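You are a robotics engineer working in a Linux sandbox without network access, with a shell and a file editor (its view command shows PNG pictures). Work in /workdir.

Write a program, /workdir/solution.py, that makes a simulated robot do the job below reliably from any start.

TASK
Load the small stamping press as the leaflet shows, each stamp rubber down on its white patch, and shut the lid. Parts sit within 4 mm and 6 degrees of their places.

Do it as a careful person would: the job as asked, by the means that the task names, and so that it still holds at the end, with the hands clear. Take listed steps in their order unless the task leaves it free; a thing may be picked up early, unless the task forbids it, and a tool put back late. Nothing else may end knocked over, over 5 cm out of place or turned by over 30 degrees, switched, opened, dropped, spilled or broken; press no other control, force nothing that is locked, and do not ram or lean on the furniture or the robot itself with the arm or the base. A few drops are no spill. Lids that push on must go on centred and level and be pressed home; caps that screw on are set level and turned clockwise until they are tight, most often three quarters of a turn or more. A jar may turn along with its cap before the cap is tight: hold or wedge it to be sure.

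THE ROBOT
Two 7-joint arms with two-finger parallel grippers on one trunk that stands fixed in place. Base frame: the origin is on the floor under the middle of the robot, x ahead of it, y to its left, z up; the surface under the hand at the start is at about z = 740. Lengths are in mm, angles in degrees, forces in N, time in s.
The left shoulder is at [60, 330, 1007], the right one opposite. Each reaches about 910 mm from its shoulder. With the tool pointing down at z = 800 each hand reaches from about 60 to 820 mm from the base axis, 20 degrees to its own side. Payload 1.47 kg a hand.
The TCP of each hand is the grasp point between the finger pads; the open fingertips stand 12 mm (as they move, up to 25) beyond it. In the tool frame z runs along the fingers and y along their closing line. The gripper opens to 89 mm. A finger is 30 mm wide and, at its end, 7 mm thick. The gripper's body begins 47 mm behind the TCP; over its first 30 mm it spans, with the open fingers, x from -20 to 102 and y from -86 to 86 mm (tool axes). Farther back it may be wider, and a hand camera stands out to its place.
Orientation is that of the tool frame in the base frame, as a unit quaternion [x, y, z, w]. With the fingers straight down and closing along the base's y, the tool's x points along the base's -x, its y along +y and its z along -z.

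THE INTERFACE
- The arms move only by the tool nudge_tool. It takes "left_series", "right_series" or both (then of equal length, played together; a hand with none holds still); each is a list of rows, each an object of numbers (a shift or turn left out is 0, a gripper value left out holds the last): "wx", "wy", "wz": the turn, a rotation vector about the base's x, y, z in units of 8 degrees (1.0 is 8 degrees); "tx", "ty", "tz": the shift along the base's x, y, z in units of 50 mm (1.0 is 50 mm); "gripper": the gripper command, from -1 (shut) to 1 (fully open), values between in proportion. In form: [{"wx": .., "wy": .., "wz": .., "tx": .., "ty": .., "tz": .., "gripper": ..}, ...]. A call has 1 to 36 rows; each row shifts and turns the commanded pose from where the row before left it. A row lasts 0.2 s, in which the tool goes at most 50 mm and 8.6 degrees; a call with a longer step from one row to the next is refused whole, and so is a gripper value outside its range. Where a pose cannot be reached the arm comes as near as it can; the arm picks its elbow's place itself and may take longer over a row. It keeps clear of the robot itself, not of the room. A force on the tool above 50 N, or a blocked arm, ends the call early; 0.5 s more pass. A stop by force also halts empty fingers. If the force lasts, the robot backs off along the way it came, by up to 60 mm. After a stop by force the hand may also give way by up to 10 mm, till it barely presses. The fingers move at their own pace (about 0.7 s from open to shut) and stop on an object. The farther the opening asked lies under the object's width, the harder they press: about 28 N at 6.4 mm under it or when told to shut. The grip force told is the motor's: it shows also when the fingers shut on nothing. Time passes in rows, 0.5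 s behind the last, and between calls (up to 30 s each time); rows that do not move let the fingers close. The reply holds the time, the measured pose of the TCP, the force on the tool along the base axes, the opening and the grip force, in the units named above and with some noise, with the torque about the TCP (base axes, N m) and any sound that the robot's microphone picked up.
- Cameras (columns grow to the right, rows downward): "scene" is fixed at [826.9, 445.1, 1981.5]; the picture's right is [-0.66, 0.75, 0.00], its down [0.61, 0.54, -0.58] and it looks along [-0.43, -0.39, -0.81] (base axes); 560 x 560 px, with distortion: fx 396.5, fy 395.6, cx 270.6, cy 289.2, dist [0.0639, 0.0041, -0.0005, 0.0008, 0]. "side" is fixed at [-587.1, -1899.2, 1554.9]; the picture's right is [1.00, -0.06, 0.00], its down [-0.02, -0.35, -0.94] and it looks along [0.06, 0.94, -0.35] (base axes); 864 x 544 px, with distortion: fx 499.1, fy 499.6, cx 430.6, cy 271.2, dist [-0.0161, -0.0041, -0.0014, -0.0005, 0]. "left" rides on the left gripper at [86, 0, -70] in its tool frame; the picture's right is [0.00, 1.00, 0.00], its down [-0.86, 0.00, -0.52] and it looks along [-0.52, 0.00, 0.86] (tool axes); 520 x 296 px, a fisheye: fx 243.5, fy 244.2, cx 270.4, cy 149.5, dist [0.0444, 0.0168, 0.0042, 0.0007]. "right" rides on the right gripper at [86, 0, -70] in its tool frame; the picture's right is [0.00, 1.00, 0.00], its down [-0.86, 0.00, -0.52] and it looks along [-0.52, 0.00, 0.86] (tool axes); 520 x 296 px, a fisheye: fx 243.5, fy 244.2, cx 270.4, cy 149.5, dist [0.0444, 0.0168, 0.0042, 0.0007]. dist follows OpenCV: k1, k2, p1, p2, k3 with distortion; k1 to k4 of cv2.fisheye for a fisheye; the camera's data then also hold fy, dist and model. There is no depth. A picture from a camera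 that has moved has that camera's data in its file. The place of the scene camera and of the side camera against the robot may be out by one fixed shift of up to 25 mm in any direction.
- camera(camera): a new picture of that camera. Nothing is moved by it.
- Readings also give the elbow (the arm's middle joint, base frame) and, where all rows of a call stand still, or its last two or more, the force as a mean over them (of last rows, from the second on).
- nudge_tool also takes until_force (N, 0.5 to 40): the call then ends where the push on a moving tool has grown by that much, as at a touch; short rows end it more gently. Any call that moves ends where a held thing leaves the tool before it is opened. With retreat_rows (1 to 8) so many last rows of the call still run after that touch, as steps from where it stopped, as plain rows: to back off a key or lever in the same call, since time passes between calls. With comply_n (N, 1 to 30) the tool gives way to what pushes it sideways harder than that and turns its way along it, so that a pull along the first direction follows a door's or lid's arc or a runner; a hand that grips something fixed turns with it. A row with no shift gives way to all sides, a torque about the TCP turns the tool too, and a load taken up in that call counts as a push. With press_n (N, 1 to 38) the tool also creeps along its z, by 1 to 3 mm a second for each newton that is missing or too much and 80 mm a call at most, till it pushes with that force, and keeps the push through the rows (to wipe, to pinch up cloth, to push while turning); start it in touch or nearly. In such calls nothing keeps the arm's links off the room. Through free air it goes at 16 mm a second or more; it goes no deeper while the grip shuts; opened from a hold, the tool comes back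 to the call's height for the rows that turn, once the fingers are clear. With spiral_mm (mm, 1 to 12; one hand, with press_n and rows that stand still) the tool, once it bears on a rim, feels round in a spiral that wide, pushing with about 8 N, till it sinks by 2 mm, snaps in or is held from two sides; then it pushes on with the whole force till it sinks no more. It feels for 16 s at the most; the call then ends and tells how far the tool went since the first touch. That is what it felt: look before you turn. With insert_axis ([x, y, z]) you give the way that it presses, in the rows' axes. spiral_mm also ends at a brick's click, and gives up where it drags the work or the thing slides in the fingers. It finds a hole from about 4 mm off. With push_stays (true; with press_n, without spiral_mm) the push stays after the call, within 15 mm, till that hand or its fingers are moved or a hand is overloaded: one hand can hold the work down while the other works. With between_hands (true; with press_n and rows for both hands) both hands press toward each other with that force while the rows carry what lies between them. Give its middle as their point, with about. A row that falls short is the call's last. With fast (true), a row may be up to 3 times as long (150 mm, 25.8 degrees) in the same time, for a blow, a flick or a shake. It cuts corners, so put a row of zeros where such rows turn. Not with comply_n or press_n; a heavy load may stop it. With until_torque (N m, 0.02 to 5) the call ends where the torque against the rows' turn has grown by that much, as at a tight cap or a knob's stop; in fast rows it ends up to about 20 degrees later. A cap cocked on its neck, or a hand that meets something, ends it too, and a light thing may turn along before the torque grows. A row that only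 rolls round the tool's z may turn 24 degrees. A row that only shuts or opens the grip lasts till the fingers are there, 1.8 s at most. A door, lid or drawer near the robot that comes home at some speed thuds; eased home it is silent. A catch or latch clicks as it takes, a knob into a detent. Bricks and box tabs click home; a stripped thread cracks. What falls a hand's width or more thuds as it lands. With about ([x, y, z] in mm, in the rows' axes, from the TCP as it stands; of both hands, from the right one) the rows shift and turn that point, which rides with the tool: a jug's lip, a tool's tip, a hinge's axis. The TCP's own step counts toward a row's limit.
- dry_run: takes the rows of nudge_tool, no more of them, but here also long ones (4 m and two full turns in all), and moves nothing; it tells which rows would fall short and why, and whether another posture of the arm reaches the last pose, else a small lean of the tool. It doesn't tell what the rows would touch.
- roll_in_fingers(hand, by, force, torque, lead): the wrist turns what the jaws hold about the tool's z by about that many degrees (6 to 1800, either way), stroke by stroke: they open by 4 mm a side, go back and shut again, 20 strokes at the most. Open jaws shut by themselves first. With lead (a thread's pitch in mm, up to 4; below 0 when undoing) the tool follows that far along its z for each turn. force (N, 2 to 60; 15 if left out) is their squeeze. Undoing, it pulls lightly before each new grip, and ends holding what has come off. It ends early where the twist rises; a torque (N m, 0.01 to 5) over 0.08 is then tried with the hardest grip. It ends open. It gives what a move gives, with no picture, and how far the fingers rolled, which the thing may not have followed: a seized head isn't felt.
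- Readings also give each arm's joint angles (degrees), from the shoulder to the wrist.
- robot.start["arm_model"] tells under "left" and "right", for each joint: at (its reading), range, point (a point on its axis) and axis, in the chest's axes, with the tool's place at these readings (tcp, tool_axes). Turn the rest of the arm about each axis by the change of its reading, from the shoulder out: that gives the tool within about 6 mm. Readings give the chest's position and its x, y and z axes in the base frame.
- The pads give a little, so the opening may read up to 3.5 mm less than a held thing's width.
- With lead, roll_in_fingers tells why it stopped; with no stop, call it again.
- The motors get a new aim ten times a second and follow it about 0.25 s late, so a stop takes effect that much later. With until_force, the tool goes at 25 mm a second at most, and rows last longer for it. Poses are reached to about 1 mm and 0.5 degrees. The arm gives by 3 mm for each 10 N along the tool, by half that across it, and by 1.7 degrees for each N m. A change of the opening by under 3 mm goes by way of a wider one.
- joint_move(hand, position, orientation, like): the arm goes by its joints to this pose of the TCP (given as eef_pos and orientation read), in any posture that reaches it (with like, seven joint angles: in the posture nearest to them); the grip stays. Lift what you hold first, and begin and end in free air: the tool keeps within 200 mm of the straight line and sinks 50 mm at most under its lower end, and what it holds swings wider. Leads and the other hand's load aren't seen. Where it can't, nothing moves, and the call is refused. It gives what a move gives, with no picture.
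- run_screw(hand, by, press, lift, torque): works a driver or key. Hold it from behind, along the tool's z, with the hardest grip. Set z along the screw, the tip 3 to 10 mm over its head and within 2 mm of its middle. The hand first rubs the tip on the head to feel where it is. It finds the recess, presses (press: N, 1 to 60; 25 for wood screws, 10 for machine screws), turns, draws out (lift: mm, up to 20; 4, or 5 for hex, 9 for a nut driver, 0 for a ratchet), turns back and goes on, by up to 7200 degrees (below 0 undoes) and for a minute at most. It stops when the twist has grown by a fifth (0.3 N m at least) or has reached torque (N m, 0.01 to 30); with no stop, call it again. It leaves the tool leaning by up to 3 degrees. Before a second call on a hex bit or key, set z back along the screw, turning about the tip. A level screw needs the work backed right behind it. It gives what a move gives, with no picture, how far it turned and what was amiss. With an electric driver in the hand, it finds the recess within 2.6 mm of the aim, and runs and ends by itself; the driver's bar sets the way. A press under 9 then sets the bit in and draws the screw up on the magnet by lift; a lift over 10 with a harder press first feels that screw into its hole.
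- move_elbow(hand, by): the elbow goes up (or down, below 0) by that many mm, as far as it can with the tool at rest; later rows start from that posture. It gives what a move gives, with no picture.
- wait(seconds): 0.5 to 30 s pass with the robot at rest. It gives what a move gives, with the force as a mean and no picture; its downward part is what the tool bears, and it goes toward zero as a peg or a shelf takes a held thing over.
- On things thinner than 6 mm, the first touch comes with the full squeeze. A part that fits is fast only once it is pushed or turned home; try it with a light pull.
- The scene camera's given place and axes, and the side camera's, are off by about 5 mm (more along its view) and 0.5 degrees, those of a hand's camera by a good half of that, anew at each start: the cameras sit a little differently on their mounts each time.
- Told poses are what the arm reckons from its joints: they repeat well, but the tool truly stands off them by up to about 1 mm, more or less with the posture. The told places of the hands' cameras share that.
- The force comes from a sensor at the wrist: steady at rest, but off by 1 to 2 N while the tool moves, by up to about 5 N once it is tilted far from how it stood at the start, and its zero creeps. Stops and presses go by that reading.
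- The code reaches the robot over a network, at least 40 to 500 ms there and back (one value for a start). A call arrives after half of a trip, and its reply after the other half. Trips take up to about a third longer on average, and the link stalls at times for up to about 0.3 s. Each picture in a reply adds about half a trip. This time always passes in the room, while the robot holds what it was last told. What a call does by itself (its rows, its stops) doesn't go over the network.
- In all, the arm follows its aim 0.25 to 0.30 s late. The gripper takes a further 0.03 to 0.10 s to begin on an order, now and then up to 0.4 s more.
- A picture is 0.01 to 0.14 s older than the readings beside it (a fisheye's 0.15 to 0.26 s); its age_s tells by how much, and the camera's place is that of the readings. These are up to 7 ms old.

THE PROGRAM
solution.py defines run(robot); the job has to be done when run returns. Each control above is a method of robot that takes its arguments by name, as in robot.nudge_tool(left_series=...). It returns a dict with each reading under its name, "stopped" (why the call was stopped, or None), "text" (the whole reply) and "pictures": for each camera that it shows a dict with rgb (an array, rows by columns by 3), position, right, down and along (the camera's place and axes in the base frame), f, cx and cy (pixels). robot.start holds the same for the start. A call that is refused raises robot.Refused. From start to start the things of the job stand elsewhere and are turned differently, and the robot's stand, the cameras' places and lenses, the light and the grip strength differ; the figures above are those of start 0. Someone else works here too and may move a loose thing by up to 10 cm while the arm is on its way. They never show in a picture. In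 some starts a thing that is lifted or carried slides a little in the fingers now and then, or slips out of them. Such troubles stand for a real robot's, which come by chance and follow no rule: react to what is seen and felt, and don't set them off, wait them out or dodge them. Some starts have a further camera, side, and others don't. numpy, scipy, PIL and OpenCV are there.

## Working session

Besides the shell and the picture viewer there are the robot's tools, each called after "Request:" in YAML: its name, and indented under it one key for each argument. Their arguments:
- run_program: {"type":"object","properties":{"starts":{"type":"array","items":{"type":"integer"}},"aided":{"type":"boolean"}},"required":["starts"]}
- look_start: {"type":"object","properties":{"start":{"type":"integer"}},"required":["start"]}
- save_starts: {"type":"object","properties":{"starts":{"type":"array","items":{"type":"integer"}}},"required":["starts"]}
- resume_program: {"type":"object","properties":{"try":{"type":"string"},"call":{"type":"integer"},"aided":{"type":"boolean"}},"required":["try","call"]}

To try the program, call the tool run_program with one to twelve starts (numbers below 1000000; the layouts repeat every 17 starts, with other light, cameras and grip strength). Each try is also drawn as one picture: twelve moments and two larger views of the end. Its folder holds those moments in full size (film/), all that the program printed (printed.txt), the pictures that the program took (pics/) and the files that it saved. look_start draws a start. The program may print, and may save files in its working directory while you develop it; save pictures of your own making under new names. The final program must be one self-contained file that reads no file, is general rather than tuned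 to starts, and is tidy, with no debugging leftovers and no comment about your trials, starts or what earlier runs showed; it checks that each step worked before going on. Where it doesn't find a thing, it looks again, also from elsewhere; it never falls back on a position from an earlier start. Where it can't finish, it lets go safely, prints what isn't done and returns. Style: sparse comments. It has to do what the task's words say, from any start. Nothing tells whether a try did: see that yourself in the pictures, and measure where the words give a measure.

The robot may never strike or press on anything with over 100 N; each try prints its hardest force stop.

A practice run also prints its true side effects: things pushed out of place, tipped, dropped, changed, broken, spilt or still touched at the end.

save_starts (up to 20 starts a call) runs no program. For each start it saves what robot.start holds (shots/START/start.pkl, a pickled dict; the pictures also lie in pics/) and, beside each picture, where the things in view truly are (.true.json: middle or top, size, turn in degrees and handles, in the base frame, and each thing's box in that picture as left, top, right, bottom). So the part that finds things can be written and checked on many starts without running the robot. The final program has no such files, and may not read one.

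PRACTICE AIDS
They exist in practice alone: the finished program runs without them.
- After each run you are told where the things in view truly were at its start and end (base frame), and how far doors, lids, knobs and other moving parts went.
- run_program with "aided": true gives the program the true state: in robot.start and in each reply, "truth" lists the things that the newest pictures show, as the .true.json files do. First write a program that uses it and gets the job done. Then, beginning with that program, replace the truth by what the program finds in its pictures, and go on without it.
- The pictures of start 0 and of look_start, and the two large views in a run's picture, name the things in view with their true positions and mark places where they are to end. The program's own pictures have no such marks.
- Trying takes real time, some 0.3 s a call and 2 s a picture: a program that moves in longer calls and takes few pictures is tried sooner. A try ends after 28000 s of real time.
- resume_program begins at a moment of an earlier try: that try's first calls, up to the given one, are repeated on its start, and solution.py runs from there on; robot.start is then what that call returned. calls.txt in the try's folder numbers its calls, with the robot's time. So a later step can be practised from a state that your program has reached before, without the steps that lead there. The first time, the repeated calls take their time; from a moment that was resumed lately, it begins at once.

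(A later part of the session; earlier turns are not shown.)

Request:
run_program:
  starts: [560,561,562,563,564,565]
  aided: true

```text
start 560: the program ran to its end; ended at 633 s after 344 calls; force stops 0; side effects: none; picture: runs/114_start560/film.png
truly, at the start (base frame, mm): small stamping press middle [448.0, -65.0, 749.0], turned 74.0 degrees; daisy rubber stamp middle [695.0, 312.0, 752.0], turned 90.0 degrees; butterfly rubber stamp middle [695.0, 248.0, 752.0], turned 90.0 degrees; star rubber stamp middle [696.0, 184.0, 752.0], turned 90.0 degrees; leaf rubber stamp middle [628.0, 320.0, 752.0], turned 90.0 degrees; heart rubber stamp middle [627.0, 272.0, 752.0], turned 90.0 degrees; greeting rubber stamp middle [628.0, 198.0, 752.0], turned 90.0 degrees; teal magnet middle [594.0, 246.0, 752.0], turned -94.0 degrees; teal magnet middle [645.0, -36.0, 744.0], turned -112.0 degrees; teal magnet middle [539.0, 395.0, 744.0], turned -12.0 degrees; teal magnet middle [637.0, 137.0, 749.0], turned -156.0 degrees; lilac card panel middle [620.0, -346.0, 803.0], turned -95.0 degrees; magnetic grid sheet middle [617.0, -386.0, 820.0], turned -95.0 degrees; thick foam pad middle [613.0, -426.0, 820.0], turned 85.0 degrees; small press lid middle [499.0, 117.0, 760.0], turned to 178.0 degrees (shut 0.0, open 178.0); stamp board middle [610.0, 250.0, 744.0], turned -90.0 degrees
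truly, at the end (base frame, mm): small stamping press middle [448.0, -65.0, 749.0], turned 74.0 degrees; daisy rubber stamp middle [695.0, 312.0, 752.0], turned 90.0 degrees; butterfly rubber stamp middle [695.0, 248.0, 752.0], turned 90.0 degrees; star rubber stamp middle [398.0, 311.0, 753.0], turned 26.0 degrees; leaf rubber stamp middle [281.0, 357.0, 750.0], turned -31.0 degrees; heart rubber stamp middle [627.0, 272.0, 752.0], turned 90.0 degrees; greeting rubber stamp middle [628.0, 198.0, 752.0], turned 90.0 degrees; teal magnet middle [594.0, 246.0, 752.0], turned -94.0 degrees; teal magnet middle [645.0, -36.0, 744.0], turned -112.0 degrees; teal magnet middle [539.0, 395.0, 744.0], turned -12.0 degrees; teal magnet middle [637.0, 137.0, 749.0], turned -157.0 degrees; lilac card panel middle [620.0, -346.0, 803.0], turned -95.0 degrees; magnetic grid sheet middle [617.0, -386.0, 820.0], turned -95.0 degrees; thick foam pad middle [613.0, -426.0, 820.0], turned 85.0 degrees; small press lid middle [499.0, 117.0, 760.0], turned to 178.0 degrees (shut 0.0, open 178.0); stamp board middle [610.0, 250.0, 744.0], turned -90.0 degrees
truly, parts that move: small press lid turns from 0 (shut) to 178 (open) degrees: 178 at the start, 178 to 178 on the way, 178 at the end
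le0:180>0 le0:0>90 T st2:180>180 st2:180>90 T

start 561: the program ran to its end; ended at 921 s after 504 calls; force stops 0; side effects: none; picture: runs/114_start561/film.png
truly, at the start (base frame, mm): small stamping press middle [484.0, 15.0, 749.0], turned 122.0 degrees; daisy rubber stamp middle [695.0, 362.0, 752.0], turned 90.0 degrees; butterfly rubber stamp middle [695.0, 298.0, 752.0], turned 90.0 degrees; star rubber stamp middle [697.0, 234.0, 752.0], turned 90.0 degrees; leaf rubber stamp middle [628.0, 370.0, 752.0], turned 90.0 degrees; heart rubber stamp middle [628.0, 322.0, 752.0], turned 90.0 degrees; greeting rubber stamp middle [628.0, 248.0, 752.0], turned 90.0 degrees; teal magnet middle [599.0, 461.0, 744.0], turned -16.0 degrees; teal magnet middle [710.0, 146.0, 744.0], turned -157.0 degrees; teal magnet middle [531.0, 409.0, 751.0], turned 55.0 degrees; teal magnet middle [775.0, 287.0, 744.0], turned -21.0 degrees; lilac card panel middle [618.0, -277.0, 803.0], turned -98.0 degrees; magnetic grid sheet middle [613.0, -316.0, 820.0], turned -98.0 degrees; thick foam pad middle [608.0, -356.0, 820.0], turned 82.0 degrees; small press lid middle [384.0, 176.0, 760.0], turned to 178.0 degrees (shut 0.0, open 178.0); sheet holder middle [613.0, -316.0, 756.0], turned -98.0 degrees
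truly, at the end (base frame, mm): small stamping press middle [483.0, 15.0, 749.0], turned 122.0 degrees; daisy rubber stamp middle [695.0, 362.0, 752.0], turned 90.0 degrees; butterfly rubber stamp middle [695.0, 298.0, 752.0], turned 90.0 degrees; star rubber stamp middle [697.0, 234.0, 752.0], turned 90.0 degrees; leaf rubber stamp middle [336.0, 407.0, 750.0], turned -83.0 degrees; heart rubber stamp middle [532.0, 319.0, 752.0], turned 102.0 degrees; greeting rubber stamp middle [461.0, 431.0, 744.0], turned -179.0 degrees; teal magnet middle [599.0, 461.0, 744.0], turned -16.0 degrees; teal magnet middle [710.0, 146.0, 744.0], turned -157.0 degrees; teal magnet middle [532.0, 411.0, 750.0], turned 55.0 degrees; teal magnet middle [775.0, 287.0, 744.0], turned -21.0 degrees; lilac card panel middle [618.0, -277.0, 803.0], turned -98.0 degrees; magnetic grid sheet middle [613.0, -316.0, 820.0], turned -98.0 degrees; thick foam pad middle [608.0, -356.0, 820.0], turned 82.0 degrees; small press lid middle [384.0, 176.0, 760.0], turned to 178.0 degrees (shut 0.0, open 178.0); stamp board middle [610.0, 300.0, 744.0], turned -90.0 degrees
truly, parts that move: small press lid turns from 0 (shut) to 178 (open) degrees: 178 at the start, 45 to 178 on the way, 178 at the end
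le1:180>0 le2:0>180 le0:180>0 le2:0>90 T gr0:None>12 gr1:0>180 gr2:180>0 gr2:0>180

start 562: the program ran to its end; ended at 874 s after 486 calls; force stops 0; side effects: none; picture: runs/114_start562/film.png
truly, at the start (base frame, mm): small stamping press middle [651.0, 10.0, 749.0], turned 151.0 degrees; daisy rubber stamp middle [745.0, 362.0, 752.0], turned 90.0 degrees; butterfly rubber stamp middle [745.0, 298.0, 752.0], turned 90.0 degrees; star rubber stamp middle [746.0, 234.0, 752.0], turned 90.0 degrees; leaf rubber stamp middle [678.0, 370.0, 752.0], turned 90.0 degrees; heart rubber stamp middle [677.0, 322.0, 752.0], turned 90.0 degrees; greeting rubber stamp middle [678.0, 248.0, 752.0], turned 90.0 degrees; teal magnet middle [695.0, 438.0, 744.0], turned -176.0 degrees; teal magnet middle [804.0, 289.0, 744.0], turned 93.0 degrees; teal magnet middle [511.0, 318.0, 744.0], turned 170.0 degrees; teal magnet middle [562.0, 440.0, 744.0], turned -29.0 degrees; lilac card panel middle [636.0, -300.0, 803.0], turned -86.0 degrees; magnetic grid sheet middle [639.0, -340.0, 820.0], turned -86.0 degrees; thick foam pad middle [642.0, -380.0, 820.0], turned 94.0 degrees; small press lid middle [486.0, 103.0, 760.0], turned to 178.0 degrees (shut 0.0, open 178.0); sheet holder middle [639.0, -340.0, 756.0], turned -86.0 degrees
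truly, at the end (base frame, mm): small stamping press middle [651.0, 10.0, 749.0], turned 151.0 degrees; daisy rubber stamp middle [368.0, 365.0, 760.0], turned -79.0 degrees; butterfly rubber stamp middle [745.0, 298.0, 752.0], turned 90.0 degrees; star rubber stamp middle [746.0, 234.0, 752.0], turned 90.0 degrees; leaf rubber stamp middle [678.0, 370.0, 752.0], turned 90.0 degrees; heart rubber stamp middle [677.0, 322.0, 752.0], turned 90.0 degrees; greeting rubber stamp middle [444.0, 322.0, 744.0], turned -153.0 degrees; teal magnet middle [695.0, 438.0, 744.0], turned -176.0 degrees; teal magnet middle [804.0, 289.0, 744.0], turned 93.0 degrees; teal magnet middle [512.0, 318.0, 744.0], turned 170.0 degrees; teal magnet middle [562.0, 440.0, 744.0], turned -29.0 degrees; lilac card panel middle [636.0, -300.0, 803.0], turned -86.0 degrees; magnetic grid sheet middle [639.0, -340.0, 820.0], turned -86.0 degrees; thick foam pad middle [642.0, -380.0, 820.0], turned 94.0 degrees; small press lid middle [486.0, 102.0, 760.0], turned to 178.0 degrees (shut 0.0, open 178.0); stamp board middle [660.0, 300.0, 744.0], turned -90.0 degrees
truly, parts that move: small press lid turns from 0 (shut) to 178 (open) degrees: 178 at the start, 45 to 178 on the way, 178 at the end
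gr1:0>180 gr1:180>0 gr2:0>180 gr1:180>0 da0:None>90 T
 161lost

start 563: the program ran to its end; ended at 441 s after 315 calls; force stops 0; side effects: none; picture: runs/114_start563/film.png
truly, at the start (base frame, mm): small stamping press middle [616.0, -41.0, 749.0], turned 89.0 degrees; daisy rubber stamp middle [695.0, 362.0, 752.0], turned 90.0 degrees; butterfly rubber stamp middle [695.0, 298.0, 752.0], turned 90.0 degrees; star rubber stamp middle [696.0, 234.0, 752.0], turned 90.0 degrees; leaf rubber stamp middle [628.0, 370.0, 752.0], turned 90.0 degrees; heart rubber stamp middle [627.0, 322.0, 752.0], turned 90.0 degrees; greeting rubber stamp middle [628.0, 248.0, 752.0], turned 90.0 degrees; teal magnet middle [712.0, 426.0, 744.0], turned -147.0 degrees; teal magnet middle [764.0, 394.0, 744.0], turned 95.0 degrees; teal magnet middle [779.0, 452.0, 744.0], turned -35.0 degrees; teal magnet middle [459.0, 56.0, 744.0], turned 54.0 degrees; lilac card panel middle [601.0, -278.0, 803.0], turned -108.0 degrees; magnetic grid sheet middle [589.0, -317.0, 820.0], turned -108.0 degrees; thick foam pad middle [577.0, -355.0, 820.0], turned 72.0 degrees; sheet holder middle [589.0, -317.0, 756.0], turned -108.0 degrees; small press lid middle [619.0, 148.0, 760.0], turned to 178.0 degrees (shut 0.0, open 178.0)
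truly, at the end (base frame, mm): small stamping press middle [616.0, -41.0, 749.0], turned 89.0 degrees; daisy rubber stamp middle [376.0, 124.0, 744.0], turned 122.0 degrees; butterfly rubber stamp middle [695.0, 298.0, 752.0], turned 90.0 degrees; star rubber stamp middle [693.0, 225.0, 752.0], turned 105.0 degrees; leaf rubber stamp middle [628.0, 370.0, 752.0], turned 90.0 degrees; heart rubber stamp middle [627.0, 322.0, 752.0], turned 90.0 degrees; greeting rubber stamp middle [628.0, 248.0, 752.0], turned 90.0 degrees; teal magnet middle [712.0, 426.0, 744.0], turned -147.0 degrees; teal magnet middle [764.0, 394.0, 744.0], turned 95.0 degrees; teal magnet middle [779.0, 452.0, 744.0], turned -35.0 degrees; teal magnet middle [459.0, 56.0, 744.0], turned 54.0 degrees; lilac card panel middle [601.0, -278.0, 803.0], turned -108.0 degrees; magnetic grid sheet middle [589.0, -317.0, 820.0], turned -108.0 degrees; thick foam pad middle [577.0, -355.0, 820.0], turned 72.0 degrees; small press lid middle [619.0, 148.0, 760.0], turned to 178.0 degrees (shut 0.0, open 178.0); stamp board middle [610.0, 300.0, 744.0], turned -90.0 degrees
truly, parts that move: small press lid turns from 0 (shut) to 178 (open) degrees: 178 at the start, 178 to 178 on the way, 178 at the end
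da0:None>0 da0:0>180 da1:180>0 da2:0>180

start 564: the program ran to its end; ended at 689 s after 480 calls; force stops 0; side effects: none; picture: runs/114_start564/film.png
truly, at the start (base frame, mm): small stamping press middle [501.0, -25.0, 749.0], turned 129.0 degrees; daisy rubber stamp middle [695.0, 362.0, 752.0], turned 90.0 degrees; butterfly rubber stamp middle [695.0, 298.0, 752.0], turned 90.0 degrees; star rubber stamp middle [696.0, 234.0, 752.0], turned 90.0 degrees; leaf rubber stamp middle [628.0, 370.0, 752.0], turned 90.0 degrees; heart rubber stamp middle [627.0, 322.0, 752.0], turned 90.0 degrees; greeting rubber stamp middle [628.0, 248.0, 752.0], turned 90.0 degrees; teal magnet middle [472.0, 434.0, 744.0], turned 150.0 degrees; teal magnet middle [580.0, 421.0, 744.0], turned -23.0 degrees; teal magnet middle [698.0, 107.0, 744.0], turned -117.0 degrees; teal magnet middle [438.0, 375.0, 744.0], turned -105.0 degrees; lilac card panel middle [581.0, -286.0, 803.0], turned -93.0 degrees; magnetic grid sheet middle [579.0, -326.0, 820.0], turned -93.0 degrees; thick foam pad middle [577.0, -366.0, 820.0], turned 87.0 degrees; small press lid middle [382.0, 122.0, 760.0], turned to 178.0 degrees (shut 0.0, open 178.0); stamp board middle [610.0, 300.0, 744.0], turned -90.0 degrees
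truly, at the end (base frame, mm): small stamping press middle [501.0, -25.0, 749.0], turned 129.0 degrees; daisy rubber stamp middle [358.0, 339.0, 744.0], turned 129.0 degrees; butterfly rubber stamp middle [695.0, 298.0, 752.0], turned 90.0 degrees; star rubber stamp middle [696.0, 234.0, 752.0], turned 90.0 degrees; leaf rubber stamp middle [628.0, 370.0, 752.0], turned 90.0 degrees; heart rubber stamp middle [627.0, 322.0, 752.0], turned 90.0 degrees; greeting rubber stamp middle [407.0, 465.0, 744.0], turned 180.0 degrees; teal magnet middle [472.0, 434.0, 744.0], turned 150.0 degrees; teal magnet middle [580.0, 421.0, 744.0], turned -23.0 degrees; teal magnet middle [698.0, 107.0, 744.0], turned -117.0 degrees; teal magnet middle [438.0, 375.0, 744.0], turned -105.0 degrees; lilac card panel middle [581.0, -286.0, 803.0], turned -93.0 degrees; magnetic grid sheet middle [579.0, -326.0, 820.0], turned -93.0 degrees; thick foam pad middle [577.0, -366.0, 820.0], turned 87.0 degrees; teal napkin middle [616.0, 562.0, 762.0], its own corners [[526.0, 626.0, 783.0], [540.0, 497.0, 744.0], [699.0, 504.0, 744.0], [674.0, 623.0, 744.0]], 29% lying open; stamp board middle [610.0, 300.0, 744.0], turned -90.0 degrees
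truly, parts that move: small press lid turns from 0 (shut) to 178 (open) degrees: 178 at the start, 178 to 178 on the way, 178 at the end
da1:180>0 da2:0>180 da1:180>0 da1:0>180 gr0:None>0 T

start 565: the program ran to its end; ended at 915 s after 586 calls; force stops 0; side effects: none; picture: runs/114_start565/film.png
truly, at the start (base frame, mm): small stamping press middle [579.0, -95.0, 749.0], turned 160.0 degrees; daisy rubber stamp middle [745.0, 262.0, 752.0], turned 90.0 degrees; butterfly rubber stamp middle [745.0, 198.0, 752.0], turned 90.0 degrees; star rubber stamp middle [746.0, 134.0, 752.0], turned 90.0 degrees; leaf rubber stamp middle [678.0, 270.0, 752.0], turned 90.0 degrees; heart rubber stamp middle [677.0, 222.0, 752.0], turned 90.0 degrees; greeting rubber stamp middle [678.0, 148.0, 752.0], turned 90.0 degrees; teal magnet middle [490.0, 216.0, 744.0], turned -36.0 degrees; teal magnet middle [818.0, 175.0, 744.0], turned -98.0 degrees; teal magnet middle [596.0, 347.0, 744.0], turned -79.0 degrees; teal magnet middle [520.0, 339.0, 744.0], turned -15.0 degrees; lilac card panel middle [698.0, -392.0, 803.0], turned -96.0 degrees; magnetic grid sheet middle [693.0, -432.0, 820.0], turned -96.0 degrees; thick foam pad middle [689.0, -472.0, 820.0], turned 84.0 degrees; stamp board middle [660.0, 200.0, 744.0], turned -90.0 degrees; small press lid middle [400.0, -31.0, 760.0], turned to 178.0 degrees (shut 0.0, open 178.0)
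truly, at the end (base frame, mm): small stamping press middle [579.0, -95.0, 749.0], turned 160.0 degrees; daisy rubber stamp middle [343.0, 250.0, 744.0], turned 79.0 degrees; butterfly rubber stamp middle [745.0, 198.0, 752.0], turned 90.0 degrees; star rubber stamp middle [434.0, 172.0, 753.0], turned -25.0 degrees; leaf rubber stamp middle [678.0, 270.0, 752.0], turned 90.0 degrees; heart rubber stamp middle [677.0, 222.0, 752.0], turned 90.0 degrees; greeting rubber stamp middle [678.0, 148.0, 752.0], turned 90.0 degrees; teal magnet middle [490.0, 216.0, 744.0], turned -36.0 degrees; teal magnet middle [818.0, 175.0, 744.0], turned -98.0 degrees; teal magnet middle [596.0, 347.0, 744.0], turned -79.0 degrees; teal magnet middle [520.0, 339.0, 744.0], turned -15.0 degrees; lilac card panel middle [698.0, -392.0, 803.0], turned -96.0 degrees; magnetic grid sheet middle [693.0, -432.0, 820.0], turned -96.0 degrees; thick foam pad middle [689.0, -472.0, 820.0], turned 84.0 degrees; small press lid middle [400.0, -31.0, 760.0], turned to 178.0 degrees (shut 0.0, open 178.0); stamp board middle [660.0, 200.0, 744.0], turned -90.0 degrees
truly, parts that move: small press lid turns from 0 (shut) to 178 (open) degrees: 178 at the start, 178 to 178 on the way, 178 at the end
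da1:180>0 da1:0>180 da2:180>0 da1:0>0 st0:180>180 st2:180>90 T
 683lost
```

```bash
cd /workdir && for d in runs/114_*; do echo $d; grep -E "^  [A-EG-Z]|FLIP|STOP|NOTE|REFUSED|lost" $d/trace.txt | cut -c1-100 | tr '\n' ';'; echo; done
```

```text
runs/114_start560
  ASIDE 14;  FLIP le0:180>0 [ -2. -16.   0.];  FLIP le0:0>90 [-14.   7.   6.];  TROUBLE the lid is out of reach;  ASIDE 13;  FLIP st2:180>180 [ 7. 25.  0.];  FLIP st2:180>90 [ 2. -4.  9.];  TROUBLE the lid is out of reach;
runs/114_start561
  ASIDE 15;  FLIP le1:180>0 [-13. -12.   0.];  FLIP le2:0>180 [14.  2.  0.];  FLIP le0:180>0 [-13. -15.   0.];  FLIP le2:0>90 [  8. -23.   6.];  TROUBLE the leaf stamp is not to be found;  ASIDE 12;  FLIP gr0:None>12 [ 23. -11.   5.];  ASIDE 13;  FLIP gr1:0>180 [28. -8.  0.];  FLIP gr2:180>0 [25. -2.  0.];  FLIP gr2:0>180 [26.  1.  0.];
runs/114_start562
  ASIDE 14;161 STOP nudge_tool stopped in row 22 (left hand): the held thing left the tool; the commanded pose ;161 lost stopped in row 22 (left hand): the held thing left  l o0.0 |greeti [ 304.6 -207.   748. ] y;  MISS the greeting stamp slipped from the fingers;  MISS the greeting stamp is no longer there;  MISS the fingers got no hold of the greeting stamp;  ASIDE 14;  FLIP gr1:0>180 [-20.  16.   0.];  FLIP gr1:180>0 [27.  1.  0.];  FLIP gr2:0>180 [26. -5.  0.];  FLIP gr1:180>0 [24. 13.  0.];  ASIDE 15;  FLIP da0:None>90 [-2. 10. 16.];  TROUBLE the daisy stamp is not to be found;
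runs/114_start563
  MISS the fingers got no hold of the star stamp;  ASIDE 1;  ASIDE 1;  ASIDE 1;  ASIDE 1;  ASIDE 1;  ASIDE 1;  ASIDE 1;  ASIDE 1;  ASIDE 1;  ASIDE 1;  ASIDE 1;  ASIDE 14;  FLIP da0:None>0 [ -0. -20.   0.];  FLIP da0:0>180 [14. 15.  0.];  FLIP da1:180>0 [ 1. 21.  0.];  MISS the daisy stamp is no longer there;  FLIP da2:0>180 [16. 14.  0.];
runs/114_start564
  ASIDE 14;  FLIP da1:180>0 [12. 18.  0.];  FLIP da2:0>180 [17. 13.  0.];  FLIP da1:180>0 [ 7. 24.  0.];  FLIP da1:0>180 [-17. -11.   0.];  ASIDE 15;  ASIDE 14;  FLIP gr0:None>0 [27.  0.  0.];REFUSED joint_move it found no way there; nothing moved;REFUSED joint_move it found no way there; nothing moved;REFUSED joint_move it found no way there; nothing moved;REFUSED joint_move it found no way there; nothing moved;REFUSED joint_move it found no way there; nothing moved;REFUSED joint_move it found no way there; nothing moved;REFUSED joint_move it found no way there; nothing moved;REFUSED joint_move it found no way there; nothing moved;REFUSED joint_move it found no way there; nothing moved;REFUSED joint_move it found no way there; nothing moved;REFUSED joint_move it found no way there; nothing moved;REFUSED joint_move it found no way there; nothing moved;REFUSED joint_move it found no way there; nothing moved;REFUSED joint_move it found no way there; nothing moved;REFUSED joint_move it found no way there; nothing moved;REFUSED joint_move it found no way there; nothing moved;REFUSED joint_move it found no way there; nothing moved;REFUSED joint_move it found no way there; nothing moved;REFUSED joint_move it found no way there; nothing moved;REFUSED joint_move it found no way there; nothing moved;REFUSED joint_move it found no way there; nothing moved;REFUSED joint_move it found no way there; nothing moved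;REFUSED joint_move it found no way there; nothing moved;REFUSED joint_move it found no way there; nothing moved;REFUSED joint_move it found no way there; nothing moved;REFUSED joint_move it found no way there; nothing moved;REFUSED joint_move it found no way there; nothing moved;REFUSED joint_move it found no way there; nothing moved;REFUSED joint_move it found no way there; nothing moved;REFUSED joint_move it found no way there; nothing moved;REFUSED joint_move it found no way there; nothing moved;REFUSED joint_move it found no way there; nothing moved;REFUSED joint_move it found no way there; nothing moved;REFUSED joint_move it found no way there; nothing moved;REFUSED joint_move it found no way there; nothing moved;REFUSED joint_move it found no way there; nothing moved;REFUSED joint_move it found no way there; nothing moved;REFUSED joint_move it found no way there; nothing moved;REFUSED joint_move it found no way there; nothing moved;REFUSED joint_move it found no way there; nothing moved;REFUSED joint_move it found no way there; nothing moved;REFUSED joint_move it found no way there; nothing moved;REFUSED joint_move it found no way there; nothing moved;REFUSED joint_move it found no way there; nothing moved;REFUSED joint_move it found no way there; nothing moved;REFUSED joint_move it found no way there; nothing moved;REFUSED joint_move it found no way there; nothing moved;REFUSED joint_move it found no way there; nothing moved;REFUSED joint_move it found no way there; nothing moved;REFUSED joint_move it found no way there; nothing moved;REFUSED joint_move it found no way there; nothing moved;REFUSED joint_move it found no way there; nothing moved;REFUSED joint_move it found no way there; nothing moved;REFUSED joint_move it found no way there; nothing moved;REFUSED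 joint_move it found no way there; nothing moved;REFUSED joint_move it found no way there; nothing moved;REFUSED joint_move it found no way there; nothing moved;REFUSED joint_move it found no way there; nothing moved;REFUSED joint_move it found no way there; nothing moved;REFUSED joint_move it found no way there; nothing moved;REFUSED joint_move it found no way there; nothing moved;REFUSED joint_move it found no way there; nothing moved;REFUSED joint_move it found no way there; nothing moved;REFUSED joint_move it found no way there; nothing moved;REFUSED joint_move it found no way there; nothing moved;REFUSED joint_move it found no way there; nothing moved;REFUSED joint_move it found no way there; nothing moved;REFUSED joint_move it found no way there; nothing moved;REFUSED joint_move it found no way there; nothing moved;  TROUBLE the left arm finds no free way;
runs/114_start565
  ASIDE 15;  FLIP da1:180>0 [11. 19.  0.];  FLIP da1:0>180 [-18. -10.   0.];  FLIP da2:180>0 [ -3. -19.   0.];  FLIP da1:0>0 [  5. -28.   0.];  ASIDE 16;  MISS the fingers got no hold of the star stamp;  ASIDE 13;  FLIP st0:180>180 [-17.  10.   0.];  MISS the fingers got no hold of the star stamp;  ASIDE 15;683 lost None  l o0.0 |star r [ 200.6 -231.6  748. ] y6 t162;  MISS the star stamp slipped from the fingers;  MISS the fingers got no hold of the star stamp;  FLIP st2:180>90 [ 24. -12.   9.];  TROUBLE the lid is out of reach;
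```

```bash
cd /workdir && ls -la && ls dev && cat final.sh && cat mk.sh && wc -l dev/p*.py /tmp/solution_final_e.py
```

```text
total 180
drwxr-xr-x   8 agent agent   4096 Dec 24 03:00 .
drwxr-xr-x  22 root  root    4096 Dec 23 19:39 ..
drwxr-xr-x   2 agent agent   4096 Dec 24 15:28 dev
-rw-r--r--   1 agent agent    210 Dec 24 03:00 final.sh
-rw-r--r--   1 agent agent    226 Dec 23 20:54 mk.sh
drwxr-xr-x   2 agent agent   4096 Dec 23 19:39 pics
drwxr-xr-x 441 agent agent  20480 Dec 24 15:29 runs
drwxr-xr-x  60 agent agent   4096 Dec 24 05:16 shots
-rw-r--r--   1 agent agent    514 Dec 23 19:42 show_truth.py
-rw-r--r--   1 agent agent 114925 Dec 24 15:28 solution.py
drwxr-xr-x   3 agent agent   4096 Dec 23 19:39 start0
drwxr-xr-x   2 agent agent   4096 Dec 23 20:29 v
base.py
drift.py
drift2.py
e1.py
e2.py
e3.py
e4.py
e5.py
e6.py
e7.py
e8.py
e9.py
ed.py
errs.py
final_v1.py
finstat.py
h.py
j2.py
judge.py
lay.py
lint.py
magstat.py
off.py
p1.py
p2.py
p2a.py
p2c.py
p2d.py
p2e.py
p3.py
p3b.py
p3c.py
r0.py
r_drag.py
r_rel.py
r_x.py
sheet.py
t_bias.py
t_cal.py
t_card.py
t_close.py
t_drift.py
t_fallen.py
t_held.py
t_hover.py
t_hover2.py
t_moved.py
t_pick.py
t_plan.py
t_rand.py
t_spot.py
ut.py
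x1.py
x2.py
x3.py
x_drop.py
x_err.py
x_flip.py
x_force.py
x_lid.py
x_mag.py
x_mag2.py
x_probe.py
x_probe2.py
x_rim.py
x_seat.py
cd /workdir; cat dev/p1.py dev/p2a.py dev/p2.py dev/p2c.py dev/p2d.py dev/p2e.py dev/p3*.py | grep -v '^ *TRACE(' > solution.py; python3 -c "import ast;ast.parse(open('solution.py').read())"; wc -l solution.py
cd /workdir; cat dev/p1.py dev/p2a.py dev/p2.py dev/p2c.py dev/p2d.py dev/p2e.py dev/p3*.py "$@" > solution.py; python3 -m pyflakes solution.py 2>/dev/null | head; python3 -c "import ast;ast.parse(open('solution.py').read())"
   457 dev/p1.py
   280 dev/p2.py
    43 dev/p2a.py
   247 dev/p2c.py
    59 dev/p2d.py
   148 dev/p2e.py
   404 dev/p3.py
   126 dev/p3b.py
   520 dev/p3c.py
  2196 /tmp/solution_final_e.py
  4480 total
```

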